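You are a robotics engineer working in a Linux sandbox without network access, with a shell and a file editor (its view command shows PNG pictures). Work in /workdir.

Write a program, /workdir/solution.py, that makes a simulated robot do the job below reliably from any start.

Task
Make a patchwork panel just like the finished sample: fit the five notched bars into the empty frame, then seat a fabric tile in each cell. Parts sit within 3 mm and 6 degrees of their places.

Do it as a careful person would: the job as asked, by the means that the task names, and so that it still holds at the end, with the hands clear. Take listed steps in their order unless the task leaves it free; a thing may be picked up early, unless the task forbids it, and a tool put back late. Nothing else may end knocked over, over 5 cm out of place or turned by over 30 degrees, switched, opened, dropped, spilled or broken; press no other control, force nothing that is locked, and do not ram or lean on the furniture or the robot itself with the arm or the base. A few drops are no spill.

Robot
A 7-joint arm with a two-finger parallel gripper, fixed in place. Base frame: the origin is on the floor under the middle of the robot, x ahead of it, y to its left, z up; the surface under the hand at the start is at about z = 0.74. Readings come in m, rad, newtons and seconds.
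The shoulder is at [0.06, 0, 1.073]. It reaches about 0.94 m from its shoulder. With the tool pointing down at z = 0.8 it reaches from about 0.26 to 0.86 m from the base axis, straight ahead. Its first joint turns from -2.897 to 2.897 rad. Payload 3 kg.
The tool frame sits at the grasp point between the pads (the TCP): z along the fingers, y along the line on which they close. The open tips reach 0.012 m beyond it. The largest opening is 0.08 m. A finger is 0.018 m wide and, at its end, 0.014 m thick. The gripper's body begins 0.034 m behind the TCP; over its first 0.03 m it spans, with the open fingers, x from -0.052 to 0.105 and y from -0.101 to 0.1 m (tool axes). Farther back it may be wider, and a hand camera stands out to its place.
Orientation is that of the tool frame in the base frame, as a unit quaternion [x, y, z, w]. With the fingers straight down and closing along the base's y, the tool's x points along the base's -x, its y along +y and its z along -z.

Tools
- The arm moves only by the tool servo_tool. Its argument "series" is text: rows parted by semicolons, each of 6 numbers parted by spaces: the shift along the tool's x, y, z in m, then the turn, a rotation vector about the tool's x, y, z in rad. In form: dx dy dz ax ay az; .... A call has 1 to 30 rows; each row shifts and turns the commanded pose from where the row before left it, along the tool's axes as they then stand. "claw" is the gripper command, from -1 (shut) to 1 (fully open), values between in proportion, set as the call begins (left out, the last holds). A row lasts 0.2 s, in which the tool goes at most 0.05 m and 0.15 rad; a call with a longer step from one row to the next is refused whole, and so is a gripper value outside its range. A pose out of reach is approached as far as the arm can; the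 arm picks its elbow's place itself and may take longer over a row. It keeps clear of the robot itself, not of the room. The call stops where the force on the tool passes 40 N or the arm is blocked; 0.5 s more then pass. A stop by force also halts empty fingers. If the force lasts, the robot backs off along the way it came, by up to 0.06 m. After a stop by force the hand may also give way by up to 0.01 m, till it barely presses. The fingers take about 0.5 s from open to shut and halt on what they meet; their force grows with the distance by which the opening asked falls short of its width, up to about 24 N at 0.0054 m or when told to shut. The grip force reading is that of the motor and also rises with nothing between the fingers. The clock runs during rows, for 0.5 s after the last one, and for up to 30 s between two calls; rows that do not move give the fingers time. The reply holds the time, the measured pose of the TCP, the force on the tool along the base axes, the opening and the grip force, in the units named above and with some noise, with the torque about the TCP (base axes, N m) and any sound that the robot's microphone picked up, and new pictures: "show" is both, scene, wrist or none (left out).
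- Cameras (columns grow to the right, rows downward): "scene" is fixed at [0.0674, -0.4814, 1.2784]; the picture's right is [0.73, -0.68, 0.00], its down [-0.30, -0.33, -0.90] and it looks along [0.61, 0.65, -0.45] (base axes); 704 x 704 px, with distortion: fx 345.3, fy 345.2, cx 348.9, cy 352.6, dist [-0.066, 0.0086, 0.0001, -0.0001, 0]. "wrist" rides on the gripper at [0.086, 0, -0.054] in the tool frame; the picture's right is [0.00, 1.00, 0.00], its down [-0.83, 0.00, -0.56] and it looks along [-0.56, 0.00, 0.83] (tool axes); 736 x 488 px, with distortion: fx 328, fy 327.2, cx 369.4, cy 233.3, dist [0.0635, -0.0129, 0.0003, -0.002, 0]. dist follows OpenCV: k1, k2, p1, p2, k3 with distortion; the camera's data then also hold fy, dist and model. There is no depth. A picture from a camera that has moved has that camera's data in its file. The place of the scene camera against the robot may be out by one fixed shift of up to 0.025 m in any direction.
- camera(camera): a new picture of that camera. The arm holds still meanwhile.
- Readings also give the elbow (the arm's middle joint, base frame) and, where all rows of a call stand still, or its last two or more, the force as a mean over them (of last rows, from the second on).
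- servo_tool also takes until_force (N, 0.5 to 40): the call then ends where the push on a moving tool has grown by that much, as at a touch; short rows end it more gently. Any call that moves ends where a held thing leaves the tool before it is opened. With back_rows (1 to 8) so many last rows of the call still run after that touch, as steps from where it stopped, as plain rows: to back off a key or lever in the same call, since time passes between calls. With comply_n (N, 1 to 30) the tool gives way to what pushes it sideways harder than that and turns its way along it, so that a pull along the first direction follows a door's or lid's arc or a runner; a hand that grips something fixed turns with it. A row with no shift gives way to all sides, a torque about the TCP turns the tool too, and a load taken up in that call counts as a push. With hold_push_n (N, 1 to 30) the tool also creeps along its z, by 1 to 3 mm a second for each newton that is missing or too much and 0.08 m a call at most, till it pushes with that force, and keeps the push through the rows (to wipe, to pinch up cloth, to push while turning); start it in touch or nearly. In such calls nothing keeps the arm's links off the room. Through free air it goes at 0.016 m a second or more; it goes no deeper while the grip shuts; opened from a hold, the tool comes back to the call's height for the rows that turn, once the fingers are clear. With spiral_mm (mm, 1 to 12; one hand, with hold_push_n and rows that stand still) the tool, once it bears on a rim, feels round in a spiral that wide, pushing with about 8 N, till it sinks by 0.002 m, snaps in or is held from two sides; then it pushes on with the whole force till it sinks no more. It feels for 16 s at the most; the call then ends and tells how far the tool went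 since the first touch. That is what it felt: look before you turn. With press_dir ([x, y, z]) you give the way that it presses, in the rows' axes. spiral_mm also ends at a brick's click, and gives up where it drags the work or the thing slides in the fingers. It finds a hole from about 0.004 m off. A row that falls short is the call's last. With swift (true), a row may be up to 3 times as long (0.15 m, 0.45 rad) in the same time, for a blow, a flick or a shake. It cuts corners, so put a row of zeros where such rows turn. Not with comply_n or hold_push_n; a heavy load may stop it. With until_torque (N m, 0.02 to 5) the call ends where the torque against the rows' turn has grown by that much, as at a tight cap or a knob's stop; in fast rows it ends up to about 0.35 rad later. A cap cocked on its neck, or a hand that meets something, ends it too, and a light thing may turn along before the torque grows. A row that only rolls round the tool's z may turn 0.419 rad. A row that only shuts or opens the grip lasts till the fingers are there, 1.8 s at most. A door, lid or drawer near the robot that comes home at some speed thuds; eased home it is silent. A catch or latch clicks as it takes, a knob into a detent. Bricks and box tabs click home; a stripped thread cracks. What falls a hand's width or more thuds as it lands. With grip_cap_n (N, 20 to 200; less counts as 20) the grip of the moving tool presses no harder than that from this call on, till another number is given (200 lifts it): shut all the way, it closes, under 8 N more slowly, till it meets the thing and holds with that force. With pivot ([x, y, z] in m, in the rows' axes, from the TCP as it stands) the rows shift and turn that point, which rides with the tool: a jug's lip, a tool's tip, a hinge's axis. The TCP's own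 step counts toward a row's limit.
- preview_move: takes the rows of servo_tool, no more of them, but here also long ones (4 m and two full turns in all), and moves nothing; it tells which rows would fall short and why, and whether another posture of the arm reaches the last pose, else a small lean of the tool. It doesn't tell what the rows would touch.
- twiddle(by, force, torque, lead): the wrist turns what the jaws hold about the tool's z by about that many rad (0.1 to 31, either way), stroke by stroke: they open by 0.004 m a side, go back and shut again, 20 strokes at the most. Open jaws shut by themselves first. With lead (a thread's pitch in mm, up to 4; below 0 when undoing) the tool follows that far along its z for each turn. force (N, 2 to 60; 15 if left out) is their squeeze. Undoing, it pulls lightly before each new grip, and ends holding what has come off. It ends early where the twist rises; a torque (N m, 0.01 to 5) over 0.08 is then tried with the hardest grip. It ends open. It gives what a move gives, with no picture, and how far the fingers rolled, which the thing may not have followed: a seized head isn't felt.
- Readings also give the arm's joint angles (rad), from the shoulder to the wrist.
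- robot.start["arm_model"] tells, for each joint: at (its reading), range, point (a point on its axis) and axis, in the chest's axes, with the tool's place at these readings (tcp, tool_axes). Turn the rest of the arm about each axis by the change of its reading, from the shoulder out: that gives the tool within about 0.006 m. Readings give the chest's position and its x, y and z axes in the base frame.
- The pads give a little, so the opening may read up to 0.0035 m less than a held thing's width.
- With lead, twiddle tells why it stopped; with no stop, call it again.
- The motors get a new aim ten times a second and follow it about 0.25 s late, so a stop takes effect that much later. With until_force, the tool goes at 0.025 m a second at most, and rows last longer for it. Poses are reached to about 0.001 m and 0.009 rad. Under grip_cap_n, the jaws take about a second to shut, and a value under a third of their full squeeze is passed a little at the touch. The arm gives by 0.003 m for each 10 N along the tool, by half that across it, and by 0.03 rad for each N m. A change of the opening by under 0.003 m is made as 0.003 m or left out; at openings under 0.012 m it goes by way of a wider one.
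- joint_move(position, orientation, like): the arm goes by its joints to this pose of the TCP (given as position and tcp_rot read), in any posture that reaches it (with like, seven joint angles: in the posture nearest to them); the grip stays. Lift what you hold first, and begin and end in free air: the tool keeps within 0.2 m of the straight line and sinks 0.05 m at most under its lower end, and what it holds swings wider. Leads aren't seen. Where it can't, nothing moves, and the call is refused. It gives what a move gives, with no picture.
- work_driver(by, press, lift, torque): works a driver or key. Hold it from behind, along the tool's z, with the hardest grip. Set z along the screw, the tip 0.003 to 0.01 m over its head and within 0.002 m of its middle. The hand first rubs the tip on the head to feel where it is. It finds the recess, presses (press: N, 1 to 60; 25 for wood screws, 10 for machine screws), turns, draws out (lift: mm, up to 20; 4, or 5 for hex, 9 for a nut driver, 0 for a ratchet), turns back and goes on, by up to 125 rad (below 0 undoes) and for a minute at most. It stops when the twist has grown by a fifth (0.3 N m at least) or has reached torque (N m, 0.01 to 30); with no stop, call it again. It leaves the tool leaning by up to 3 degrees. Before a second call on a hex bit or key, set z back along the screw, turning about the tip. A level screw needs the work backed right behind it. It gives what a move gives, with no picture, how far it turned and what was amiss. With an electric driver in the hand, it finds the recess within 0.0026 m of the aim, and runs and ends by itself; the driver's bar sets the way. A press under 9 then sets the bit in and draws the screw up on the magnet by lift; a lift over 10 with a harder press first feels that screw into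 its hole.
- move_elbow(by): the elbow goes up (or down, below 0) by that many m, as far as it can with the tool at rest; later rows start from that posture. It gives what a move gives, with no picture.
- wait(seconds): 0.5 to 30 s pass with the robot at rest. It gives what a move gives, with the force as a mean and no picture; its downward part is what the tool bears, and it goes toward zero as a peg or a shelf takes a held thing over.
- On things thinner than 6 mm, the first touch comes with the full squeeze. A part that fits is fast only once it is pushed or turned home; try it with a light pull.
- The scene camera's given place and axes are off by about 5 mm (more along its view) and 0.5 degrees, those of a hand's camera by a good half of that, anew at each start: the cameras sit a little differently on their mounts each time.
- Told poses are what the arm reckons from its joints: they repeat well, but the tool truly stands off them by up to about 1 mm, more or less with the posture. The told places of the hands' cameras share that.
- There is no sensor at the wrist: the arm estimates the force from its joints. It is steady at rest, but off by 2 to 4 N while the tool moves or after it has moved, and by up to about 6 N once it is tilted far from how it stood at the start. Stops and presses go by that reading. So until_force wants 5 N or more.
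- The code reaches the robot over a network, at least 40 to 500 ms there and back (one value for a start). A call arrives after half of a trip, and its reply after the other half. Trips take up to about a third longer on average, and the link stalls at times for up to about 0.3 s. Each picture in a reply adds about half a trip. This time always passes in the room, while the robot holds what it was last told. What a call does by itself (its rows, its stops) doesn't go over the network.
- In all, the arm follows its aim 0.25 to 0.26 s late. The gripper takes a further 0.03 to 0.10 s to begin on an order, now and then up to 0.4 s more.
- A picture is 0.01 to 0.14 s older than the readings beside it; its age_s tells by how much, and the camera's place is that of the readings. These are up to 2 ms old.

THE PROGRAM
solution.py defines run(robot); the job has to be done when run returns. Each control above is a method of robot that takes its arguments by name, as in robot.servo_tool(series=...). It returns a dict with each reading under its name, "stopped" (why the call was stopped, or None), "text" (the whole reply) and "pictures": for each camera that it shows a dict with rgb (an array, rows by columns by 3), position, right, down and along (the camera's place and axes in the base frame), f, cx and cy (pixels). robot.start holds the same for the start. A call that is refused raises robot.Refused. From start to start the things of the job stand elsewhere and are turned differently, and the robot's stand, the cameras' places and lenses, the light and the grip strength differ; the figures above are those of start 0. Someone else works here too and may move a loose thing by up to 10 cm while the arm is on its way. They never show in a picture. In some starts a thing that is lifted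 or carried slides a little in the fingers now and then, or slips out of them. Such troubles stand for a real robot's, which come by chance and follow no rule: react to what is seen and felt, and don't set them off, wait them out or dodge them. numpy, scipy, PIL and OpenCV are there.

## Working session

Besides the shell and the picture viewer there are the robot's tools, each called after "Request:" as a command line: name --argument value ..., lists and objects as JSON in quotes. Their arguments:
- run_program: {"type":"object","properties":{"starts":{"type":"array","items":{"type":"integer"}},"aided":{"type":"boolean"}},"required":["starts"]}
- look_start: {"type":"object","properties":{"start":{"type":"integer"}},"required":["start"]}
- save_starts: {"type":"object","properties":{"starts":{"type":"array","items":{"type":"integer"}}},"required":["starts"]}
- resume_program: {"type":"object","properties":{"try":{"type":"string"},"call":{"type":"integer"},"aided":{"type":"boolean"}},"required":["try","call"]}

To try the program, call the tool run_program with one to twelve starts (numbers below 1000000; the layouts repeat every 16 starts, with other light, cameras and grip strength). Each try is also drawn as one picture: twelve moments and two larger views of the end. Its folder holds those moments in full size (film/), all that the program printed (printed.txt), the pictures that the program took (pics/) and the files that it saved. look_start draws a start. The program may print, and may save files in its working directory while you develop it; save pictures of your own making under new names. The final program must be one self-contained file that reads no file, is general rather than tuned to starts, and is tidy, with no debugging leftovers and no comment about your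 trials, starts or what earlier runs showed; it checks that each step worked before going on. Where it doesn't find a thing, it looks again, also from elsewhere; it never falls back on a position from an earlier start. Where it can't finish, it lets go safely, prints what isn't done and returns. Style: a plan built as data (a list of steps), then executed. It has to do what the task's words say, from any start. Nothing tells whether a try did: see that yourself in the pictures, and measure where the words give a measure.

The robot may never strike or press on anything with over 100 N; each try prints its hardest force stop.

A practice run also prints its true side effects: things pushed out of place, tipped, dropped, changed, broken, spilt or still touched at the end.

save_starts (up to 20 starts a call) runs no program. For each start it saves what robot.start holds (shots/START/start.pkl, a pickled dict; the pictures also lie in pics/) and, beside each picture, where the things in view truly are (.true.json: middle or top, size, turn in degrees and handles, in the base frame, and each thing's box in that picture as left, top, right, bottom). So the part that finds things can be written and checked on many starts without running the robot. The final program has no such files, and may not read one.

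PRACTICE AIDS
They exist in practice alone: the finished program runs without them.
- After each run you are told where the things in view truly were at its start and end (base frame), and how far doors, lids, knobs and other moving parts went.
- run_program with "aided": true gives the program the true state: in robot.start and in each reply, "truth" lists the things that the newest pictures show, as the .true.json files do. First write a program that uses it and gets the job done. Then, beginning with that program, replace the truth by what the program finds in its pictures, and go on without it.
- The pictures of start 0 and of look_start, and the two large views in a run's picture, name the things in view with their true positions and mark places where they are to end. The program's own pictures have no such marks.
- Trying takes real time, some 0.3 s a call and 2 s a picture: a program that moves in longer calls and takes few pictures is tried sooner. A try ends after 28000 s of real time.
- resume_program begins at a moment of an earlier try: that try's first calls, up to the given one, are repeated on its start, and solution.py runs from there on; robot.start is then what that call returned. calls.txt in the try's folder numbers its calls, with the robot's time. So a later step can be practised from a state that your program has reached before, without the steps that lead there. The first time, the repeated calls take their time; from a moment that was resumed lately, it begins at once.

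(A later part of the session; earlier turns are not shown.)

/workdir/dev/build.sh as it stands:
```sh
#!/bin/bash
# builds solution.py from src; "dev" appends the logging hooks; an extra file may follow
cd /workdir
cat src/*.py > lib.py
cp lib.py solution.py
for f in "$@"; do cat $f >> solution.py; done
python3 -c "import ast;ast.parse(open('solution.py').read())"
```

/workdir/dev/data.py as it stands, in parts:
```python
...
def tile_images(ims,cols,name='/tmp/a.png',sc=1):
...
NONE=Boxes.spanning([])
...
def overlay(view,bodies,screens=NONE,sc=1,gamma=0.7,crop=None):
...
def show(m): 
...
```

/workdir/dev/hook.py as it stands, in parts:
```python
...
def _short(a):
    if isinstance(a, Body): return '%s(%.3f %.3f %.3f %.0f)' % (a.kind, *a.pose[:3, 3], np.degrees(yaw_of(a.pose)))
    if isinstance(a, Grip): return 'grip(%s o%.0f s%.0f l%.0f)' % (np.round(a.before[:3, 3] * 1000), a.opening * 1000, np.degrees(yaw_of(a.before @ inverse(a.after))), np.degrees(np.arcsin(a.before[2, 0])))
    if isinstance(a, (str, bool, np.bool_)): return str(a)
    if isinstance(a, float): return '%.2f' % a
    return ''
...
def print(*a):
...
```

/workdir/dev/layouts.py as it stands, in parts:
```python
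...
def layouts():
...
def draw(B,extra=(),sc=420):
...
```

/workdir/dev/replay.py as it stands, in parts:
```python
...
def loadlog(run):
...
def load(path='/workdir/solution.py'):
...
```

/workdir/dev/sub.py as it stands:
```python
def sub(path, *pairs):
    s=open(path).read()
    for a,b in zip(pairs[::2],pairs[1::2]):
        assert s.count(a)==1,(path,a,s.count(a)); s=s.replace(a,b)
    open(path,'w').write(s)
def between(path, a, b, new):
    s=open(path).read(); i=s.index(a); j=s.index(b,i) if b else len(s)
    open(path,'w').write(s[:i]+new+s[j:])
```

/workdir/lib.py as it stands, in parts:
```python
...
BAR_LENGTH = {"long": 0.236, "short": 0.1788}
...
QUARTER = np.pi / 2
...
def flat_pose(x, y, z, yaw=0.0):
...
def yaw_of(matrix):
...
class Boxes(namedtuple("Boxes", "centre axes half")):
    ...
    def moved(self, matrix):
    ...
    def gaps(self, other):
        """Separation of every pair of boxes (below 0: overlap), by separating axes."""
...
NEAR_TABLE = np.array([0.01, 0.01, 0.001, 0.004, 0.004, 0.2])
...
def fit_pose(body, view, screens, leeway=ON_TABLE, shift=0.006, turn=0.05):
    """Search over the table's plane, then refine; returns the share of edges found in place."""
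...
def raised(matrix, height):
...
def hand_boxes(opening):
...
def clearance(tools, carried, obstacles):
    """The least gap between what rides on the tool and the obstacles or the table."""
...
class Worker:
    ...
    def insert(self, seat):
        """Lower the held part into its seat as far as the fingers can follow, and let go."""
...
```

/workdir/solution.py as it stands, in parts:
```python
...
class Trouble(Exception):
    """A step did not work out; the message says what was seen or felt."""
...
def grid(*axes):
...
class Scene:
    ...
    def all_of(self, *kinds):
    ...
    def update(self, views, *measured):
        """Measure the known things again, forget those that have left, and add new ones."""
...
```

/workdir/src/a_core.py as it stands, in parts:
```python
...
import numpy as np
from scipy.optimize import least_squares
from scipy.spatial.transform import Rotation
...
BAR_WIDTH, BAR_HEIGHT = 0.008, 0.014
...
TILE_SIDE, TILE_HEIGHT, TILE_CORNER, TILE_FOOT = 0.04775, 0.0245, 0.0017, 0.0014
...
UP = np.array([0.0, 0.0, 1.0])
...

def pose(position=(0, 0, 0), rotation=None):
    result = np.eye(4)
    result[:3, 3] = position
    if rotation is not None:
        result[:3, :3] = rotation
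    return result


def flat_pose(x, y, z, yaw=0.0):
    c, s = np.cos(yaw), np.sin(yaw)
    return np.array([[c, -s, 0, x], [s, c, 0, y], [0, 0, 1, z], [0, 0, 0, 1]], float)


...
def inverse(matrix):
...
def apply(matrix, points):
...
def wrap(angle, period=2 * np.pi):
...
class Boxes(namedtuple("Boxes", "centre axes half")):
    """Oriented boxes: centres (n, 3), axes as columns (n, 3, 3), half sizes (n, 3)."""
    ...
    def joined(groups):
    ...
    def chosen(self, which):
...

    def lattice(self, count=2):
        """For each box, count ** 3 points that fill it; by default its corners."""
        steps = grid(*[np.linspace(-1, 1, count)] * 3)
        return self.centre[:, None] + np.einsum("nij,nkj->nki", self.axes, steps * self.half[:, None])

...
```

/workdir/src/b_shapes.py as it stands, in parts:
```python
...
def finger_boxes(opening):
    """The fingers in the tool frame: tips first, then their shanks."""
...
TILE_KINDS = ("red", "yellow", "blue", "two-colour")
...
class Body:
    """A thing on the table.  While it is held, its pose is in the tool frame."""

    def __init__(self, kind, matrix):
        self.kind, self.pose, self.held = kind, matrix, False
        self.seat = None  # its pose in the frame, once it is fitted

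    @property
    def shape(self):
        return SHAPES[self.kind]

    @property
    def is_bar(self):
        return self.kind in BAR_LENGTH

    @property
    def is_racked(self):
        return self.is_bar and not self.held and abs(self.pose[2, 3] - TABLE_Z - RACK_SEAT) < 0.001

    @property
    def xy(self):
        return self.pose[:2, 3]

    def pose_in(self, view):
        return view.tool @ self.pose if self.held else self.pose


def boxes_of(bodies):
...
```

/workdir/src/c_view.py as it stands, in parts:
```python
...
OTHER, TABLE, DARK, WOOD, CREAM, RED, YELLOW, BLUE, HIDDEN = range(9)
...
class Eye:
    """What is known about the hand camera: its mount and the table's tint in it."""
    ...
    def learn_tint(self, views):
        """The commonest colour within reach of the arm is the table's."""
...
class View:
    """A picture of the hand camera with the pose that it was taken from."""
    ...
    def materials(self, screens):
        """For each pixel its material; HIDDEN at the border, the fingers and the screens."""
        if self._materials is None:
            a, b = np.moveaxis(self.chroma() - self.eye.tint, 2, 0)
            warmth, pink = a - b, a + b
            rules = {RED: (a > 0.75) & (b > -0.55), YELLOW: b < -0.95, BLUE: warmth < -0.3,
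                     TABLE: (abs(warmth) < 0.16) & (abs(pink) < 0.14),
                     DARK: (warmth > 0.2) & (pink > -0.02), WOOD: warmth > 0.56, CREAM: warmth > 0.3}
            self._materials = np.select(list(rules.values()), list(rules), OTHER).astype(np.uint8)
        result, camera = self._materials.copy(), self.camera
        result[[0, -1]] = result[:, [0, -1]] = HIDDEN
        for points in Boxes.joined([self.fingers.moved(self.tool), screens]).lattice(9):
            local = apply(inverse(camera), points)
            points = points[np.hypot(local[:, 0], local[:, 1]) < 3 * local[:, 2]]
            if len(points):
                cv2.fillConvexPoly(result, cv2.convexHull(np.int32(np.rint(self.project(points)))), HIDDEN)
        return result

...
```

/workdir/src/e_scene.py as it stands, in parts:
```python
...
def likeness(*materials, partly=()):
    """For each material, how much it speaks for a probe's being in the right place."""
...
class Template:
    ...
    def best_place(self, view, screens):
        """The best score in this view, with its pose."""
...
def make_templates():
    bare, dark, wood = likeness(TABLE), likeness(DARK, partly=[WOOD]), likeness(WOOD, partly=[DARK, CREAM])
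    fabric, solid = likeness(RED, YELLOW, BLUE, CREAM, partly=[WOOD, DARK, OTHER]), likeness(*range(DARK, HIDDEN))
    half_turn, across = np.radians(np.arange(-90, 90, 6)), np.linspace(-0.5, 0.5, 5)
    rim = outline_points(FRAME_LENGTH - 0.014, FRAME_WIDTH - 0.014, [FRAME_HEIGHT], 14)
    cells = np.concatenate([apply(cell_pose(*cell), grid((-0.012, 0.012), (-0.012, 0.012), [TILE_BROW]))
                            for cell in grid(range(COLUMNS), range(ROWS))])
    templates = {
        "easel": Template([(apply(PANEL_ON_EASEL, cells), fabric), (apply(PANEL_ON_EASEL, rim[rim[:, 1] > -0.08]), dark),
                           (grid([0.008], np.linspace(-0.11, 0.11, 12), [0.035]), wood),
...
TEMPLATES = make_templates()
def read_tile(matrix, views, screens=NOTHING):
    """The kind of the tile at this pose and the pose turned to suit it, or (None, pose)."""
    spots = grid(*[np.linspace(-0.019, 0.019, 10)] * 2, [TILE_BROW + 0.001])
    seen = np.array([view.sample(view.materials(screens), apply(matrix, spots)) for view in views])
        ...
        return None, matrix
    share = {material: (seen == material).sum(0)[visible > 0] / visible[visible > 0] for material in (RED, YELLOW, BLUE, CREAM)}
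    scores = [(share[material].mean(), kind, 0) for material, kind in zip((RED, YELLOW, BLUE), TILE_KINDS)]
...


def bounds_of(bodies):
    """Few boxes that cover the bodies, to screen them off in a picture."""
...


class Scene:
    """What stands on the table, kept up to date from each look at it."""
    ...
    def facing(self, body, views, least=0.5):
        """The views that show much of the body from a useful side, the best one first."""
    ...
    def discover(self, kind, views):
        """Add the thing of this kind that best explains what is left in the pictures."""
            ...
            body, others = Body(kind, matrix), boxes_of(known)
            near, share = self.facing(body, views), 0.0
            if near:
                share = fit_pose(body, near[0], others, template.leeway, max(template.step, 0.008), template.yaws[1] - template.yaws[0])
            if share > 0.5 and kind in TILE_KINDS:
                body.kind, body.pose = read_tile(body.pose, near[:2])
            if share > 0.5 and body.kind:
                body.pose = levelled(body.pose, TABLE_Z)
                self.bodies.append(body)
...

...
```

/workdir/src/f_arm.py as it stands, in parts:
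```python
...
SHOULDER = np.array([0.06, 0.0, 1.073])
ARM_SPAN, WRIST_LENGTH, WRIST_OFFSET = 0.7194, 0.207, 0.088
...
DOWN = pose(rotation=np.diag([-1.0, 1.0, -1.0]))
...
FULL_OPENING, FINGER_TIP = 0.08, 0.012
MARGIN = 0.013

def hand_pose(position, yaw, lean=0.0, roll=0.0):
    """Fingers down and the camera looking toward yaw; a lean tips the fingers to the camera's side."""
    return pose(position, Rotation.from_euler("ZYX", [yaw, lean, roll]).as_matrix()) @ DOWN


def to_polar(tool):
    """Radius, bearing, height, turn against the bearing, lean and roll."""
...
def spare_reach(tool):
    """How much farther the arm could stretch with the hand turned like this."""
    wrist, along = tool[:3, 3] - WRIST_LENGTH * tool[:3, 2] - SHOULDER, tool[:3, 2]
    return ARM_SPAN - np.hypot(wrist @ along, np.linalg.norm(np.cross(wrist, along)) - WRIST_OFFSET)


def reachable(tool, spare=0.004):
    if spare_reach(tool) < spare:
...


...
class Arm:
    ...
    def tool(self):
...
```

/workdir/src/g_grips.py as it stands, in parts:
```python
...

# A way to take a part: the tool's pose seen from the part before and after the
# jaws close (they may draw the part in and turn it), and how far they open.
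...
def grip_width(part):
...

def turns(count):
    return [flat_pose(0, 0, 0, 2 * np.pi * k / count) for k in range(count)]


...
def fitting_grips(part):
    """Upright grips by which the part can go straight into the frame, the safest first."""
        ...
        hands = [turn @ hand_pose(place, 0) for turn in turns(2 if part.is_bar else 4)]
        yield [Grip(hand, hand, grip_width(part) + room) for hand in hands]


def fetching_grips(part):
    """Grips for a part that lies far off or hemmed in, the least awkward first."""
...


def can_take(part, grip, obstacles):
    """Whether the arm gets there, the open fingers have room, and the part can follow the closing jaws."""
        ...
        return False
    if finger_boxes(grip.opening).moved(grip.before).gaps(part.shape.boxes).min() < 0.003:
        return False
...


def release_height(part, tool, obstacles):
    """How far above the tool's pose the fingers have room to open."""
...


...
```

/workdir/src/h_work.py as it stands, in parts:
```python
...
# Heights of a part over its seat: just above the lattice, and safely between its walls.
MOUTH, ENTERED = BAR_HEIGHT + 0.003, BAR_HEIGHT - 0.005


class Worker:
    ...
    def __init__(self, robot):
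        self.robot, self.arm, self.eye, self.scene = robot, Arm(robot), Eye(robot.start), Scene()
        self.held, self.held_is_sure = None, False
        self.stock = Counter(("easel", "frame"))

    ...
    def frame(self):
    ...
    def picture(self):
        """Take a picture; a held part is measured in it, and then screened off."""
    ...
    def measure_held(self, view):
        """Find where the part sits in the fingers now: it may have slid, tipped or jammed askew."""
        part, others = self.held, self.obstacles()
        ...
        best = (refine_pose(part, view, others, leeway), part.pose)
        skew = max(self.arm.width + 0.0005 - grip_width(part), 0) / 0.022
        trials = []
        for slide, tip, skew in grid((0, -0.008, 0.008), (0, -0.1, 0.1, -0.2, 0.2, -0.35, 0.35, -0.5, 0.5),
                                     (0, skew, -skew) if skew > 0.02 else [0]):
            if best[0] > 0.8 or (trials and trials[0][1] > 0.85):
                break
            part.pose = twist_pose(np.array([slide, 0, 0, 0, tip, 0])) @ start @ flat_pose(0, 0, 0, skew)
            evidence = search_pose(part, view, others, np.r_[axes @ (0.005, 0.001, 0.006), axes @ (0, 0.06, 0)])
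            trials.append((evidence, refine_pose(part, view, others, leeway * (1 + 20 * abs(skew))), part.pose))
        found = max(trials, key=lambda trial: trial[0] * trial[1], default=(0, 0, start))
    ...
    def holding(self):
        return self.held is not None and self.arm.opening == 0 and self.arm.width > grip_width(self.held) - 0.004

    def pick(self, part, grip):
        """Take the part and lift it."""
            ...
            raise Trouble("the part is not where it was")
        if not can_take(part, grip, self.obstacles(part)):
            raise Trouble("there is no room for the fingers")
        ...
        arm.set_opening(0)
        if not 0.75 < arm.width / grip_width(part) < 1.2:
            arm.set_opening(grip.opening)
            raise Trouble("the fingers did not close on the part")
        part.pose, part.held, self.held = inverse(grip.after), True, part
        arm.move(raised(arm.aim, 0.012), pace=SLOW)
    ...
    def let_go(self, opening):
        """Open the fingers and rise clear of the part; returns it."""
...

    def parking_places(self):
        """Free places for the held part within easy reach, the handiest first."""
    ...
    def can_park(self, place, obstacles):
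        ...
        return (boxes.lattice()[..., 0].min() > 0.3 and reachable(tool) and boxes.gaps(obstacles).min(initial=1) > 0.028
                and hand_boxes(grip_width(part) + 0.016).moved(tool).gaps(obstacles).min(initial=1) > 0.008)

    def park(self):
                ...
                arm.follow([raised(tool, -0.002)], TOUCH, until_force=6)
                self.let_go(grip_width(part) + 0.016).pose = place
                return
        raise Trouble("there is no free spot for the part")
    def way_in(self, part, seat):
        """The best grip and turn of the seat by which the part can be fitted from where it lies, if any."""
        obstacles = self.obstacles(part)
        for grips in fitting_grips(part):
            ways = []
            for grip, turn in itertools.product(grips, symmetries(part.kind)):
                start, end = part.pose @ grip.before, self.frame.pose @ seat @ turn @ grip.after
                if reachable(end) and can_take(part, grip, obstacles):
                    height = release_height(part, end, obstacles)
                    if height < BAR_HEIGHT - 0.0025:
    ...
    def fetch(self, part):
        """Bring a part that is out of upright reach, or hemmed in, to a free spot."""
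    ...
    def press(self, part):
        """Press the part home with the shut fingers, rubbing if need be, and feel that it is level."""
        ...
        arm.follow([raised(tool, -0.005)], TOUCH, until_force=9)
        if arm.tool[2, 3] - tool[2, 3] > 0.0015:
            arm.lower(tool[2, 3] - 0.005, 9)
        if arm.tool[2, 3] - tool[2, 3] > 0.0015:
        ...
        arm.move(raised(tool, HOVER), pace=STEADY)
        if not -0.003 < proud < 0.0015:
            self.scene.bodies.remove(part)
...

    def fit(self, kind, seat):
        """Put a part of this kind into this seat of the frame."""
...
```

View /tmp/a.png

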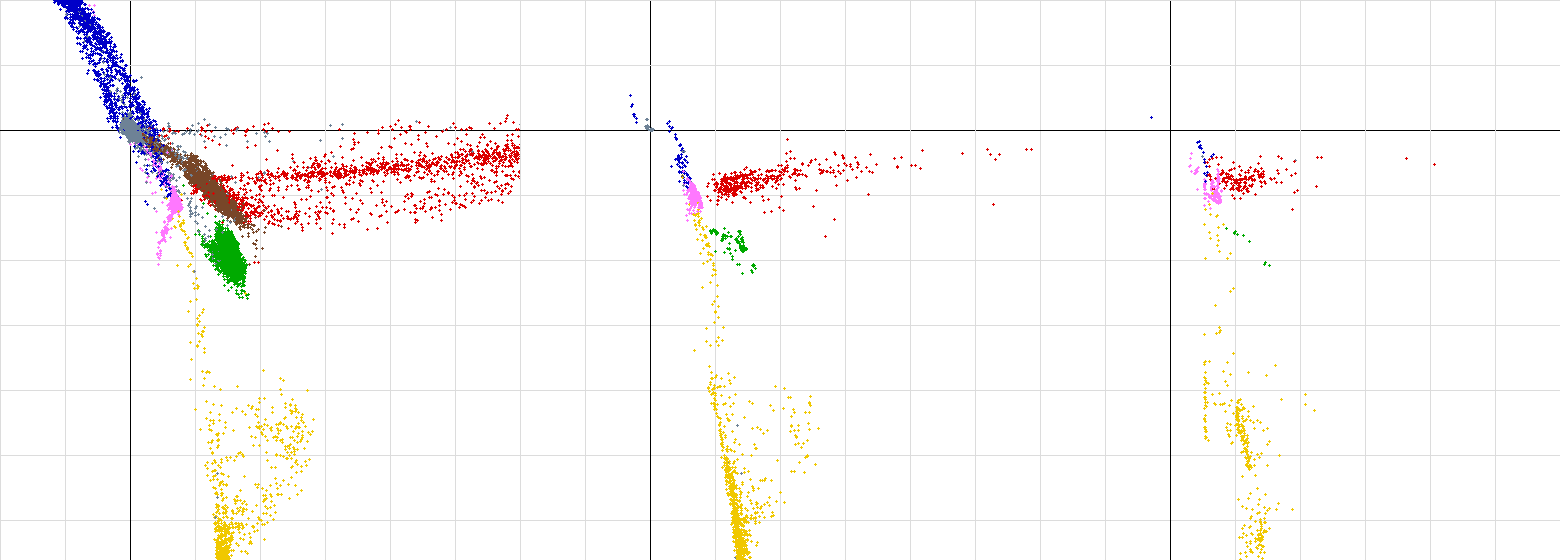

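```bash
cd /workdir && python3 - <<'E'
import sys; sys.path.insert(0,'dev')
from sub import *
sub('src/c_view.py','''            warmth, pink = a - b, a + b
            rules = {RED: (a > 0.75) & (b > -0.55), YELLOW: b < -0.95, BLUE: warmth < -0.3,
                     TABLE: (abs(warmth) < 0.16) & (abs(pink) < 0.14),
                     DARK: (warmth > 0.2) & (pink > -0.02), WOOD: warmth > 0.56, CREAM: warmth > 0.3}
''','''            warmth, pink, glaring = a - b, a + b, self.image[..., 1] > 210
            rules = {RED: (a > 0.75) & (b > -0.55), YELLOW: b < np.where(glaring, -0.65, -0.95), BLUE: warmth < -0.3,
                     TABLE: (abs(warmth) < 0.16) & (abs(pink) < 0.14), DARK: (warmth > 0.2) & (pink > -0.02) & ~glaring,
                     WOOD: warmth > 0.56, CREAM: (warmth > 0.3) | glaring}
''')
sub('src/e_scene.py','likeness(DARK, partly=[WOOD])','likeness(DARK, partly=[WOOD, CREAM])')
between('src/e_scene.py','    share = {material: (seen','def bounds_of','''    spots, seen, visible = spots[visible > 0], seen[:, visible > 0], visible[visible > 0]
    red, yellow, blue, pale = (np.isin(seen, materials).sum(0) / visible
                               for materials in (RED, YELLOW, BLUE, (CREAM, WOOD, DARK, OTHER)))
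    scores = [(share.mean(), kind, 0) for share, kind in zip((red, yellow, blue), TILE_KINDS)]
    for turns in range(4):
        side = spots @ flat_pose(0, 0, 0, turns * QUARTER)[:3, :3] @ (1, 1, 0)
        scores.append((min(blue[side > 0.002].mean(), pale[side < -0.002].mean()), "two-colour", turns))
    score, kind, turns = max(scores)
    return (kind if score > 0.5 else None), matrix @ flat_pose(0, 0, 0, turns * QUARTER)


''')
E
dev/build.sh dev/hook.py; python3 - <<'E'
import sys; sys.path.insert(0,'dev')
from data import *
import re
for d in sorted(glob.glob('runs/01[89]_*')):
    L=pickle.load(open(d+'/log.pkl','rb')); o=[]
    for l in open(d+'/trace.txt'):
        m=re.match(r' *(\d+) +press (\S+)\(',l)
        if m: o.append('%.1f'%(1000*(L[int(m[1])+3][2]['position'][2]-.75-.012-(.014 if m[2] in BAR_LENGTH else .0245))))
    print(d[5:],' '.join(o))
L=loadlog('019_start31'); eye=Eye(L[0][2]); V=[View(r,eye) for i,(n,k,r) in enumerate(L[:18]) if i and 'wrist' in r.get('pictures',{})]; eye.learn_tint(V)
sc=Scene(); sc.discover('easel',V); scr=bounds_of(sc.bodies)
R=[TEMPLATES['frame'].best_place(v,scr) for v in V]; print([(round(s,2),m[:2,3].round(3)) for s,m in R])
b=Body('frame',max(R,key=lambda r:r[0])[1]); ims=[]
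for v in sc.facing(b,V):
    t=Body('frame',b.pose); print(fit_pose(t,v,boxes_of(sc.bodies),NEAR_TABLE,.01,.1),show(t.pose)); ims.append(overlay(v,[t]))
tile_images(ims,2,sc=.8)
E
```

```text
018_start0 0.1 0.0 0.0 0.0 0.0 0.2 0.3 0.4 0.4 0.3 0.3 0.4
018_start19 -0.3 -0.3 -0.3 -0.4 -0.3 0.3 -0.0 -0.0 0.1 -0.0 -0.1 -0.1 -0.3 0.1 -0.1 0.2 -0.0
018_start20 0.0 -0.1 0.3 0.0 0.2 0.4 0.2 0.4 0.2 0.3 0.2 0.2 0.4 0.4 0.3 0.3 0.3
018_start21 0.2 0.3 0.2 0.4 0.4 0.8 0.6 0.7 0.6 0.5 0.5 0.3 0.6 0.3 0.6 0.6 0.6
019_start23 1.2 1.8 1.9
019_start24 0.2 0.2 0.1 0.1 0.1 0.3 0.4 0.3 0.4 0.5 0.5 0.2 0.4 0.5 0.4
019_start26 0.2
019_start27 0.0 0.2 0.0 0.0 0.1 0.3 0.4 0.5 0.4 0.5 -0.0 0.4 0.1 0.3 0.3 0.5 0.2
019_start28 0.6 0.5 0.6 0.5 0.6 1.0 0.8 1.0 0.8 1.0 0.9 1.2 0.9 0.8 1.1 0.9 1.1
019_start30 -0.3 -0.1 -0.2 -0.1 -0.1 0.1 -0.1 -0.0 0.1 -0.1 -0.1 -0.1 -0.0 -0.0 -0.1 -0.0 0.3
019_start31 0.5 0.1 0.6 0.2 0.3 0.6 0.7 0.5 0.9 0.5 0.5 0.4 0.6 0.6 0.7 0.7 0.8
019_start33 0.0 0.3 0.0 0.2 0.4 0.3 0.5 0.4 0.7 0.5 0.3 0.4 0.4 0.4 0.5 0.6 0.6
[(np.float64(0.72), array([0.15, 0.42])), (np.float64(0.87), array([0.733, 0.039])), (np.float64(0.94), array([0.735, 0.046])), (np.float64(0.7), array([ 0.18, -0.33])), (np.float64(0.67), array([0.696, 0.014])), (np.float64(0.94), array([0.745, 0.048])), (np.float64(0.97), array([0.748, 0.044])), (np.float64(0.72), array([0.54 , 0.718]))]
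0.301010101010101 xyz [742.14  38.82 740.  ] rot(mrad) [   -0.2     0.5 -1410.4]
0.8759305210918115 xyz [744.82  45.19 744.72] rot(mrad) [   -3.     -3.8 -1296.4]
0.7392550143266475 xyz [746.56  46.51 742.33] rot(mrad) [    4.3     4.9 -1293.3]
0.7560137457044673 xyz [737.4   44.68 740.71] rot(mrad) [    0.7    -1.1 -1298.3]
```

```bash
cd /workdir && python3 - <<'E'
import sys; sys.path.insert(0,'dev')
from sub import *
between('src/a_core.py','def pose(position','def flat_pose','''def pose(position=(0, 0, 0), rotation=np.eye(3)):
    """A pose, or a stack of them."""
    result = np.zeros(np.broadcast_shapes(np.shape(position)[:-1], np.shape(rotation)[:-2]) + (4, 4))
    result[..., :3, 3], result[..., :3, :3], result[..., 3, 3] = position, rotation, 1
    return result


''')
sub('src/f_arm.py','''    return pose(position, Rotation.from_euler("ZYX", [yaw, lean, roll]).as_matrix()) @ DOWN''',
'''    angles = np.stack(np.broadcast_arrays(yaw, lean, roll), -1)
    return pose(position, Rotation.from_euler("ZYX", angles).as_matrix()) @ DOWN''',
'''    wrist, along = tool[:3, 3] - WRIST_LENGTH * tool[:3, 2] - SHOULDER, tool[:3, 2]
    return ARM_SPAN - np.hypot(wrist @ along, np.linalg.norm(np.cross(wrist, along)) - WRIST_OFFSET)''',
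'''    along = tool[..., :3, 2]
    wrist = tool[..., :3, 3] - WRIST_LENGTH * along - SHOULDER
    return ARM_SPAN - np.hypot((wrist * along).sum(-1), np.linalg.norm(np.cross(wrist, along), axis=-1) - WRIST_OFFSET)''')
sub('src/b_shapes.py','''    @property
    def is_racked''','''    @property
    def size(self):
        return np.array((BAR_LENGTH[self.kind], BAR_WIDTH, BAR_HEIGHT) if self.is_bar else (TILE_SIDE, TILE_SIDE, TILE_HEIGHT))

    @property
    def is_racked''')
between('src/g_grips.py','# A way to take','def turns(','''# A way to take a part: the tool's pose seen from the part before and after the jaws close
# (they may draw the part in and turn it), how far they open, and the width that they meet.
Grip = namedtuple("Grip", "before after opening width")
HOVER = 0.05
CUBE_TURNS = Rotation.create_group("O").as_matrix().round()


def release_opening(part):
    return part.size[1] + (0.01 if part.is_bar else 0.0055)


''')
sub('src/g_grips.py','Grip(hand, hand, grip_width(part) + room)','Grip(hand, hand, part.size[1] + room, part.size[1])')
between('src/g_grips.py','def fetching_grips','def can_take','''def footings(part):
    """Poses under the middle of the part as it lies, seen from the part, with its size along their axes."""
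    upward = (part.pose[:3, :3] @ CUBE_TURNS)[:, 2, 2]
    for turn in CUBE_TURNS[upward > upward.max() - 1e-9]:
        size = abs(turn.T) @ part.size
        if size[1] < FULL_OPENING:
            yield pose(UP * part.size / 2, turn) @ pose(-UP * size / 2), size


def fetching_grips(part, count=30000):
    """Grips within reach for a part that lies far off, askew or hemmed in, the least awkward first."""
    random, rated = np.random.default_rng(0), []
    for footing, size in footings(part):
        options = random.uniform(-1, 1, (count, 7)) * (random.random((count, 7)) < 0.6)
        limits = (size[0] / 2 - 0.011, 0.026 if part.is_bar else 0.01, 0.6 * size[2], 0.008, 0.8, 0.8, 0.5)
        place, drag, lift, squeeze, swing, lean, roll = (options * limits).T
        opening = np.minimum(size[1] + 0.016 - abs(squeeze) + 0.04 * abs(swing) + 2 * abs(drag), FULL_OPENING)
        height = 0.15 * size[2] + lift + 0.009 * abs(np.sin(lean)) + (opening / 2 + 0.014) * abs(np.sin(roll))
        bite = size[2] - height - (size[1] / 2 + abs(drag)) * abs(np.sin(roll))
        shaft, askew = pose((0, 0, -FINGER_TIP)), not part.is_bar
        before = footing @ hand_pose(np.c_[place - drag * np.sin(swing), drag * np.cos(swing), height], swing, lean, roll) @ shaft
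        after = footing @ hand_pose(np.c_[place, 0 * place, height], askew * swing, lean, askew * roll) @ shaft
        awkward = abs(options) @ (1, 0.7, 0.7, 0.3, 3.2, 0.8, 2)
        good = np.nonzero((bite > 0.3 * size[2]) & (spare_reach(part.pose @ before) > SPARE_REACH))[0]
        rated += [(awkward[k], Grip(before[k], after[k], opening[k], size[1])) for k in good[np.unique(awkward[good], return_index=True)[1]]]
    return [grip for _, grip in sorted(rated, key=lambda item: item[0])[:6000]]


''')
sub('src/f_arm.py','def reachable(tool, spare=0.004)','def reachable(tool, spare=SPARE_REACH)','MARGIN = 0.013','MARGIN, SPARE_REACH = 0.013, 0.004')
sub('src/e_scene.py','''            near, share = self.facing(body, views), 0.0
            if near:
                share = fit_pose(body, near[0], others, template.leeway, max(template.step, 0.008), template.yaws[1] - template.yaws[0])
''','''            near, share = self.facing(body, views), 0.0
            for view in near[:3]:
                body.pose = matrix
                share = fit_pose(body, view, others, template.leeway, max(template.step, 0.008), template.yaws[1] - template.yaws[0])
                if share > 0.5:
                    break
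''')
E
dev/build.sh dev/hook.py; cat > dev/t7.py <<'E'
# which grips the planner picks, on the layouts
import sys,time; sys.path.insert(0,'dev')
from layouts import *
for s,B in sorted(layouts().items()):
    o=[]; t0=time.time(); ex=[]
    for b in sorted(B,key=lambda b:(not b.is_bar,np.hypot(*(b.xy-(.06,0))))):
        if b.kind in ('frame','easel','rack'): continue
        ob=boxes_of([c for c in B if c is not b and not (c.kind==b.kind and np.hypot(*(c.xy-(.06,0)))<np.hypot(*(b.xy-(.06,0)))) and not (c.is_bar and not b.is_bar)])
        if any(can_take(b,g,ob) for G in fitting_grips(b) for g in G): continue
        k,g=next(((k,g) for k,g in enumerate(fetching_grips(b)) if can_take(b,g,ob)),(0,None))
        if g and k<3 and not b.is_bar: continue
        if g: e=np.degrees(Rotation.from_matrix((g.before@DOWN)[:3,:3]).as_euler('ZYX')); tip=apply(g.before,[0,0,.012])*1000
        o.append('%s r%.3f '%(b.kind,np.hypot(*(b.xy-(.06,0))))+('NONE' if g is None else '#%d tip%s o%.0f s%.0f l%.0f r%.0f t%.0f'%(k,tip.round(),g.opening*1000,wrap(e[0],90),e[1],e[2],np.degrees(to_polar(b.pose@g.before)[3]))))
    print(s,' | '.join(o),'%.1fs'%(time.time()-t0))
E
python3 dev/t7.py
```

```text
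0 long r0.740 #86 tip[5. 0. 2.] o24 s0 l0 r0 t-18 0.6s
1 long r0.809 #0 tip[0. 0. 3.] o24 s0 l4 r0 t186 | red r0.857 #85 tip[ 0. -3.  8.] o70 s0 l-21 r0 t4 0.6s
2 long r0.637 #289 tip[-15.   0.   2.] o24 s0 l0 r0 t153 1.2s
3 long r0.803 #83 tip[37.  0.  2.] o24 s0 l0 r0 t79 0.9s
4 long r0.801 #0 tip[0. 0. 2.] o24 s0 l-2 r0 t59 | long r0.868 #35 tip[-40.  -3.   5.] o29 s0 l-22 r0 t43 0.7s
5 long r0.868 #0 tip[103.   0.   8.] o24 s0 l0 r15 t-102 0.5s
6 long r0.878 NONE 0.9s
7 long r0.803 #0 tip[0. 0. 3.] o24 s1 l0 r-2 t81 | short r0.871 #4 tip[69.  0.  9.] o24 s0 l-13 r-10 t65 0.7s
8 long r0.809 #4 tip[0. 0. 5.] o24 s0 l-17 r0 t72 | blue r0.872 NONE 2.8s
9 long r0.803 #0 tip[0. 0. 3.] o24 s0 l-4 r0 t68 | long r0.875 NONE | blue r0.351 NONE 5.4s
10 long r0.830 #1 tip[0. 0. 5.] o24 s0 l-21 r0 t58 | long r0.863 #3 tip[-72.   0.   6.] o23 s0 l-26 r0 t63 0.7s
11 long r0.455 #128 tip[-8.  0.  2.] o24 s0 l0 r0 t-34 | long r0.797 #0 tip[0. 0. 2.] o24 s0 l0 r-1 t94 0.8s
12  0.7s
13  0.0s
14  0.7s
15 short r0.822 #1 tip[0. 0. 4.] o24 s0 l-11 r0 t38 | short r0.847 #0 tip[0. 0. 5.] o24 s0 l-22 r0 t40 0.4s
```

```bash
cd /workdir && cat > dev/t8.py <<'E'
import sys,time; sys.path.insert(0,'dev')
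from layouts import *
ims=[]
for s in (6,9,8):
    B=layouts()[s]; b=max((b for b in B if b.kind==('blue' if s==8 else 'long')),key=lambda b:np.hypot(*(b.xy-(.06,0))))
    ob=boxes_of([c for c in B if c is not b and c.kind!='long']); why=Counter(); G=fetching_grips(b); print(s,b.xy,np.degrees(yaw_of(b.pose)),b.pose[2,3],len(G))
    for g in G:
        tool=b.pose@g.before
        if not (reachable(tool) and reachable(raised(tool,HOVER))): why['reach']+=1
        elif finger_boxes(g.opening).moved(g.before).gaps(b.shape.boxes).min()<.003: why['finger']+=1
        elif clearance([tool],hand_boxes(g.opening),NONE)<.0015: why['table']+=1
        elif clearance([raised(tool,h) for h in (0,.02,HOVER)],hand_boxes(g.opening),ob)<.0015: why['hit']+=1
        else: why['sweep']+=1
    print(why); ims.append(draw(B,sc=520))
tile_images(ims,3)
E
python3 dev/t8.py
```

```text
6 [0.8579 0.3664] -73.8934378666792 0.74 21
Counter({'reach': 9, 'finger': 8, 'table': 4})
9 [0.8993 0.2478] -88.11029477208943 0.74 117
Counter({'reach': 48, 'table': 46, 'finger': 23})
8 [ 0.8984 -0.2395] -33.698906460674664 0.74 2884
Counter({'table': 1589, 'hit': 820, 'finger': 254, 'reach': 221})
```

View /tmp/a.png

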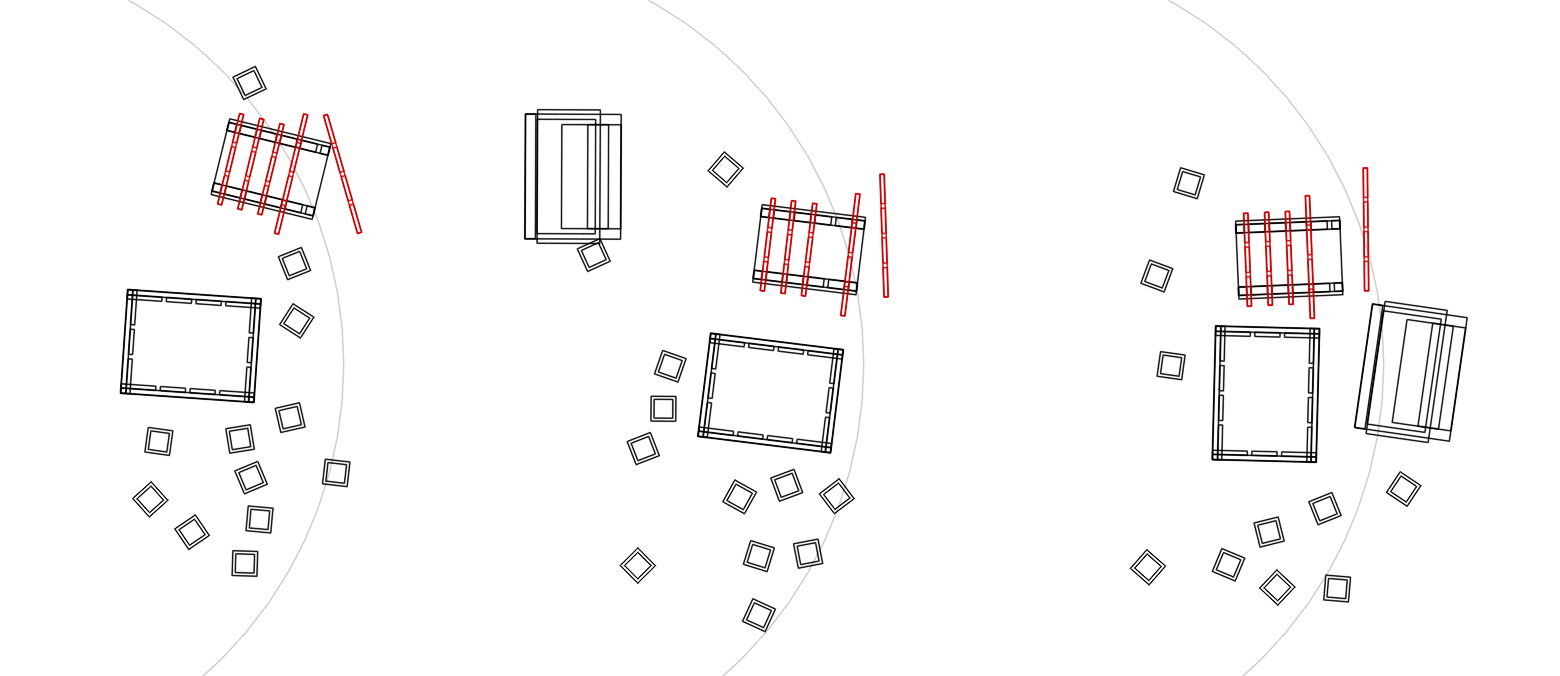

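```bash
cd /workdir && python3 - <<'E'
import sys; sys.path.insert(0,'dev')
from sub import *
between('src/g_grips.py','def fetching_grips','def can_take','''def fetching_grips(part, count=150000):
    """Grips within reach for a part that lies far off, askew or hemmed in, the least awkward first."""
    random, rated = np.random.default_rng(0), []
    for footing, size in footings(part):
        options = np.unique(random.integers(-12, 13, (count, 7)) * (random.random((count, 7)) < 0.6) / 12, axis=0)
        limits = (size[0] / 2 - 0.011, 0.026 if part.is_bar else 0.013, 0.6 * size[2], 0.008, 0.7, 0.8, 0.5)
        place, drag, lift, pinch, swing, lean, roll = (options * limits).T
        opening = np.minimum(size[1] + 0.016 - abs(pinch) + 0.04 * abs(swing) + 2 * abs(drag), FULL_OPENING)
        tips = 0.0016 + abs(lift) + 0.009 * abs(np.sin(lean)) + (opening / 2 + 0.014) * abs(np.sin(roll))
        bite = size[2] - tips - (size[1] / 2 + abs(drag)) * abs(np.sin(roll))
        height, askew = (tips + size[2]) / 2, not part.is_bar
        shaft = pose(np.outer((height - tips) / np.cos(lean) / np.cos(roll) - FINGER_TIP, UP))
        before = footing @ hand_pose(np.c_[place - drag * np.sin(swing), drag * np.cos(swing), height], swing, lean, roll) @ shaft
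        after = footing @ hand_pose(np.c_[place, 0 * place, height], askew * swing, lean, askew * roll) @ shaft
        good = (bite > 0.28 * size[2]) & (np.minimum(lift, pinch) >= 0) & (spare_reach(part.pose @ before) > SPARE_REACH)
        awkward = abs(options) @ (1, 0.7, 0.7, 0.3, 3, 0.8, 1.5)
        rated += [(awkward[k], Grip(before[k], after[k], opening[k], size[1])) for k in np.nonzero(good)[0]]
    return [grip for _, grip in sorted(rated, key=lambda item: item[0])[:8000]]


''')
sub('src/g_grips.py','gaps(part.shape.boxes).min() < 0.003','gaps(part.shape.boxes).min() < 0.002')
E
dev/build.sh dev/hook.py; python3 dev/t7.py; sed -i 's/<.003/<.002/' dev/t8.py; python3 dev/t8.py
```

```text
0 long r0.740 #18 tip[9. 0. 2.] o24 s0 l0 r0 t162 3.7s
1 long r0.809 #0 tip[1. 0. 3.] o24 s0 l8 r0 t186 | red r0.857 #25 tip[ 4. -2.  5.] o68 s0 l-23 r0 t4 3.6s
2 long r0.637 #121 tip[-18.   0.   2.] o24 s0 l0 r0 t153 | red r0.861 #58 tip[4. 0. 9.] o64 s0 l27 r0 t192 6.2s
3 long r0.803 #193 tip[35.  0.  2.] o24 s0 l4 r0 t-102 6.0s
4 long r0.801 #1 tip[0. 0. 2.] o24 s0 l-4 r0 t59 | long r0.868 #10 tip[-34.   0.   5.] o24 s0 l-23 r0 t43 | two-colour r0.869 #3 tip[0. 6. 8.] o64 s0 l38 r0 t144 4.7s
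5 long r0.868 #0 tip[107.   1.   8.] o24 s0 l0 r-14 t78 3.4s
6 long r0.878 NONE 5.8s
7 long r0.803 #0 tip[ 0. -0.  3.] o24 s0 l0 r2 t-100 | short r0.871 #3 tip[58.  1.  9.] o23 s0 l-15 r-12 t65 4.6s
8 long r0.809 #0 tip[0. 0. 4.] o24 s0 l0 r-5 t72 | blue r0.872 NONE 9.7s
9 long r0.803 #5 tip[1. 0. 3.] o24 s0 l-8 r0 t68 | long r0.875 NONE | blue r0.351 NONE 11.1s
10 long r0.830 #3 tip[2. 0. 5.] o24 s0 l-23 r0 t58 | long r0.863 #16 tip[-88.   0.   5.] o24 s0 l-19 r0 t64 4.7s
11 long r0.455 #22 tip[-9.  0.  2.] o24 s0 l0 r0 t146 | long r0.797 #0 tip[ 0. -2.  2.] o28 s0 l0 r0 t94 | two-colour r0.858 #55 tip[-3.  1.  9.] o64 s0 l-23 r-5 t24 5.0s
12  4.9s
13  0.0s
14  5.1s
15 short r0.822 #1 tip[1. 0. 3.] o24 s0 l-11 r0 t38 | short r0.847 #1 tip[2. 0. 5.] o24 s0 l-23 r0 t40 2.7s
6 [0.8579 0.3664] -73.8934378666792 0.74 38
Counter({'reach': 22, 'finger': 13, 'table': 3})
9 [0.8993 0.2478] -88.11029477208943 0.74 168
Counter({'reach': 91, 'table': 59, 'finger': 18})
8 [ 0.8984 -0.2395] -33.698906460674664 0.74 5568
Counter({'table': 2592, 'hit': 2137, 'finger': 586, 'reach': 253})
```

```bash
cd /workdir && python3 - <<'E'
import sys; sys.path.insert(0,'dev')
from sub import *
sub('src/a_core.py','import least_squares','import differential_evolution, least_squares')
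between('src/g_grips.py','def fetching_grips','def release_height','''def free_grip(part, footing, size, options):
    """The grip with these options (each from -1 to 1), and how far its fingers reach down the part's sides."""
    limits = (size[0] / 2 - 0.011, 0.026 if part.is_bar else 0.013, 0.6 * size[2], 0.009, 0.5, 0.9, 0.5)
    place, drag, lift, pinch, swing, lean, roll = options * limits
    opening = min(size[1] + 0.016 - pinch + 0.04 * abs(swing) + 2 * abs(drag), FULL_OPENING)
    tips = 0.0016 + lift + 0.009 * abs(np.sin(lean)) + (opening / 2 + 0.014) * abs(np.sin(roll))
    height, stays_askew = (tips + size[2]) / 2, not part.is_bar
    shaft = pose(UP * ((height - tips) / np.cos(lean) / np.cos(roll) - FINGER_TIP))
    before = hand_pose((place - drag * np.sin(swing), drag * np.cos(swing), height), swing, lean, roll)
    after = hand_pose((place, 0, height), stays_askew * swing, lean, stays_askew * roll)
    bite = size[2] - tips - (size[1] / 2 + abs(drag)) * abs(np.sin(roll))
    return Grip(footing @ before @ shaft, footing @ after @ shaft, opening, size[1]), bite


def shortfall(part, grip, obstacles):
    """How much reach or room is lacking for the open fingers, and for the part to follow them as they close."""
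    tool = part.pose @ grip.before
    if not reachable(tool):
        return 0.05 + abs(spare_reach(tool))
    margins = [finger_boxes(grip.opening).moved(grip.before).gaps(part.shape.boxes).min() - 0.002,
               clearance([tool, raised(tool, 0.025)], hand_boxes(grip.opening), obstacles) - 0.0015]
    shift = (tool @ inverse(grip.after) - part.pose)
    sweep = Boxes.joined([part.shape.boxes.moved(part.pose + share * shift) for share in (0.25, 0.5, 0.75, 1)])
    margins.append(sweep.gaps(obstacles).min(initial=1) - part.shape.boxes.moved(part.pose).gaps(obstacles).min(initial=0))
    return -np.minimum(margins, 0).sum()


def fetching_grip(part, obstacles):
    """The least awkward grip for a part that lies far off, askew or hemmed in, or None."""
    def cost(options, footing, size):
        grip, bite = free_grip(part, footing, size, options)
        lack = shortfall(part, grip, obstacles) + max(0.28 * size[2] - bite, 0)
        return abs(options) @ (1, 0.7, 0.7, 0.3, 3, 0.8, 1.5) + 2000 * lack + 10 * (lack > 0)

    obstacles, found = obstacles.near(part.pose[:3, 3], 0.3), []
    for footing in footings(part):
        best = differential_evolution(cost, [(-1, 1), (-1, 1), (0, 1), (0, 1), *[(-1, 1)] * 3], footing,
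                                      popsize=6, maxiter=60, seed=0, polish=False)
        found.append((best.fun, free_grip(part, *footing, best.x)[0]))
    least, grip = min(found, key=lambda item: item[0])
    return grip if least < 10 else None


''')
sub('src/a_core.py','''    def lattice(self''','''    def near(self, point, distance):
        return self.chosen(np.linalg.norm(self.centre - point, axis=1) < distance + np.linalg.norm(self.half, axis=1))

    def lattice(self''')
sub('dev/t7.py','can_take(b,g,ob) for G','not shortfall(b,g,ob) for G','k,g=next(((k,g) for k,g in enumerate(fetching_grips(b)) if can_take(b,g,ob)),(0,None))','k,g=0,fetching_grip(b,ob)',
"        if g and k<3 and not b.is_bar: continue\n","",'sorted(layouts().items()):','[(int(s),layouts()[int(s)]) for s in sys.argv[1:]]:')
E
dev/build.sh dev/hook.py; python3 dev/t7.py 6 9 8 5 0 3 | tr '|' '\n'
```

```text
6 long r0.878 NONE 
 blue r0.813 #0 tip[ 1. -0.  3.] o64 s0 l-6 r-0 t8 
 blue r0.822 #0 tip[ 2. -0.  3.] o64 s-0 l-9 r0 t-16 16.3s
9 long r0.803 NONE 
 long r0.875 #0 tip[104.  -3.   9.] o48 s-29 l-26 r-5 t54 
 blue r0.351 #0 tip[0. 3. 6.] o64 s0 l-25 r-0 t78 14.5s
8 long r0.809 #0 tip[-0.  0.  4.] o24 s-0 l-7 r-2 t72 
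 two-colour r0.831 #0 tip[ 2. -0.  4.] o64 s-0 l-13 r-0 t26 
 blue r0.872 #0 tip[ 9. -2. 14.] o80 s26 l34 r-7 t188 13.7s
5 long r0.868 #0 tip[89.  1.  9.] o24 s0 l-3 r-15 t77 
 two-colour r0.822 #0 tip[ 2. -0.  3.] o64 s-0 l9 r-0 t183 8.0s
0 long r0.740 #0 tip[3. 0. 2.] o24 s0 l0 r-0 t162 
 blue r0.814 #0 tip[ 1. -0.  3.] o64 s0 l6 r-0 t170 11.3s
3 long r0.803 #0 tip[28.  0.  2.] o24 s0 l0 r1 t-102 
 red r0.806 #0 tip[ 1. -0.  2.] o64 s0 l-5 r-0 t37 
 blue r0.829 #0 tip[ 2. -0.  4.] o64 s0 l-13 r-0 t31 14.7s
```

```bash
cd /workdir && python3 - <<'E'
import sys; sys.path.insert(0,'dev')
from sub import *
sub('src/g_grips.py','''    limits = (size[0] / 2 - 0.011, 0.026 if part.is_bar else 0.013, 0.6 * size[2], 0.009, 0.5, 0.9, 0.5)
''','''    limits = (size[0] / 2 - 0.011, 0.02, 0.6 * size[2], 0.009, 0.85, 0.9, 0.5)
''','''    shift = (tool @ inverse(grip.after) - part.pose)
    sweep = Boxes.joined([part.shape.boxes.moved(part.pose + share * shift) for share in (0.25, 0.5, 0.75, 1)])
    margins.append(sweep.gaps(obstacles).min(initial=1) - part.shape.boxes.moved(part.pose).gaps(obstacles).min(initial=0))
''','''    shift = tool @ inverse(grip.after) - part.pose
    rest, *sweep = (part.shape.boxes.moved(part.pose + share * shift) for share in np.linspace(0, 1, 5))
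    margins.append(Boxes.joined(sweep).gaps(obstacles).min(initial=1) - rest.gaps(obstacles).min(initial=0) + 0.0015)
''')
sub('src/h_work.py','if not can_take(part, grip, self.obstacles(part)):','if shortfall(part, grip, self.obstacles(part)) > 0.001:',
'and can_take(part, grip, obstacles):\n                    height','and not shortfall(part, grip, obstacles):\n                    height',
'''        obstacles = self.obstacles(part)
        grip = next((grip for grip in fetching_grips(part) if can_take(part, grip, obstacles)), None)
''','''        grip = fetching_grip(part, self.obstacles(part))
''',
'''        skew = max(self.arm.width + 0.0005 - grip_width(part), 0) / 0.022
''','',
'''        for slide, tip, skew in grid((0, -0.008, 0.008), (0, -0.1, 0.1, -0.2, 0.2, -0.35, 0.35, -0.5, 0.5),
                                     (0, skew, -skew) if skew > 0.02 else [0]):''',
'''        for slide, tip in grid((0, -0.008, 0.008), (0, -0.1, 0.1, -0.2, 0.2, -0.35, 0.35, -0.5, 0.5)):''',
' @ start @ flat_pose(0, 0, 0, skew)',' @ start','leeway * (1 + 20 * abs(skew))','leeway',
'it may have slid, tipped or jammed askew','it may have slid or tipped',
'self.arm.width > grip_width(self.held) - 0.004','self.arm.width > 0.5 * self.grip.width',
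'if not 0.75 < arm.width / grip_width(part) < 1.2:','if not 0.75 < arm.width / grip.width < 1.6:',
'part.pose, part.held, self.held = inverse(grip.after), True, part','part.pose, part.held, self.held, self.grip = inverse(grip.after), True, part, grip',
'self.held, self.held_is_sure = None, False','self.held, self.grip, self.held_is_sure = None, None, False',
'hand_boxes(grip_width(part) + 0.016).moved(tool)','hand_boxes(self.spread()).moved(tool)',
'self.let_go(grip_width(part) + 0.016).pose = place\n','self.let_go(self.spread()).pose = place\n                self.scene.update([self.picture()])\n',
'''    def parking_places(self)''','''    def spread(self):
        return min(self.arm.width + 0.016, FULL_OPENING)

    def parking_places(self)''',
'if arm.tool[2, 3] - tool[2, 3] > 0.0015:\n            arm.lower','if arm.tool[2, 3] - tool[2, 3] > PROUD:\n            arm.lower',
'if arm.tool[2, 3] - tool[2, 3] > 0.0015:\n            circle','if arm.tool[2, 3] - tool[2, 3] > PROUD:\n            circle',
'if not -0.003 < proud < 0.0015:','if abs(proud) > PROUD:',
'''BAR_HEIGHT - 0.005
''','''BAR_HEIGHT - 0.005
PROUD = 0.003
''')
between('src/h_work.py','    def fit(self',None,'''    def nearest(self, kind):
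        loose = [part for part in self.scene.all_of(kind) if part.seat is None]
        if not loose:
            raise Trouble("no such part is in sight")
        return min(loose, key=lambda part: np.hypot(*(part.xy - SHOULDER[:2])))

    def fit(self, kind, seat):
        """Put a part of this kind into this seat of the frame."""
        for _ in range(3):
            part = self.nearest(kind)
            way = self.way_in(part, seat)
            if way:
                self.pick(part, way[0])
                self.insert(way[1])
                self.press(part)
                return
            self.fetch(part)
        raise Trouble("the part cannot be brought to its seat")


''')
sub('dev/hook.py',"return 'grip(%s o%.0f s%.0f l%.0f)' % (np.round(a.before[:3, 3] * 1000), a.opening * 1000, np.degrees(yaw_of(a.before @ inverse(a.after))), np.degrees(np.arcsin(a.before[2, 0])))",
"return 'grip(%s o%.0f ypr%s)' % (np.round(a.before[:3, 3] * 1000), a.opening * 1000, np.round(Rotation.from_matrix((a.before @ DOWN)[:3, :3]).as_euler('ZYX', degrees=True)))")
E
dev/build.sh dev/hook.py; grep -n grip_width solution.py; python3 dev/t7.py 6 9 8 | tr '|' '\n'
```

```text
6 long r0.878 NONE 
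 blue r0.813 #0 tip[ 1. -0.  3.] o64 s-0 l6 r0 t188 
 blue r0.822 #0 tip[2. 0. 3.] o64 s-0 l-9 r-0 t-16 15.1s
9 long r0.803 #0 tip[-0. -0.  3.] o24 s-0 l-2 r-1 t68 
 long r0.875 #0 tip[95.  0.  9.] o42 s-29 l-25 r-7 t52 
 blue r0.351 #0 tip[0. 3. 6.] o64 s0 l-25 r0 t78 15.2s
8 long r0.809 #0 tip[-0.  0.  4.] o25 s-0 l-6 r-2 t72 
 two-colour r0.831 #0 tip[ 2. -0.  4.] o64 s0 l-13 r-0 t26 
 blue r0.872 #0 tip[ 6. -0. 14.] o80 s33 l41 r-7 t196 14.0s
```

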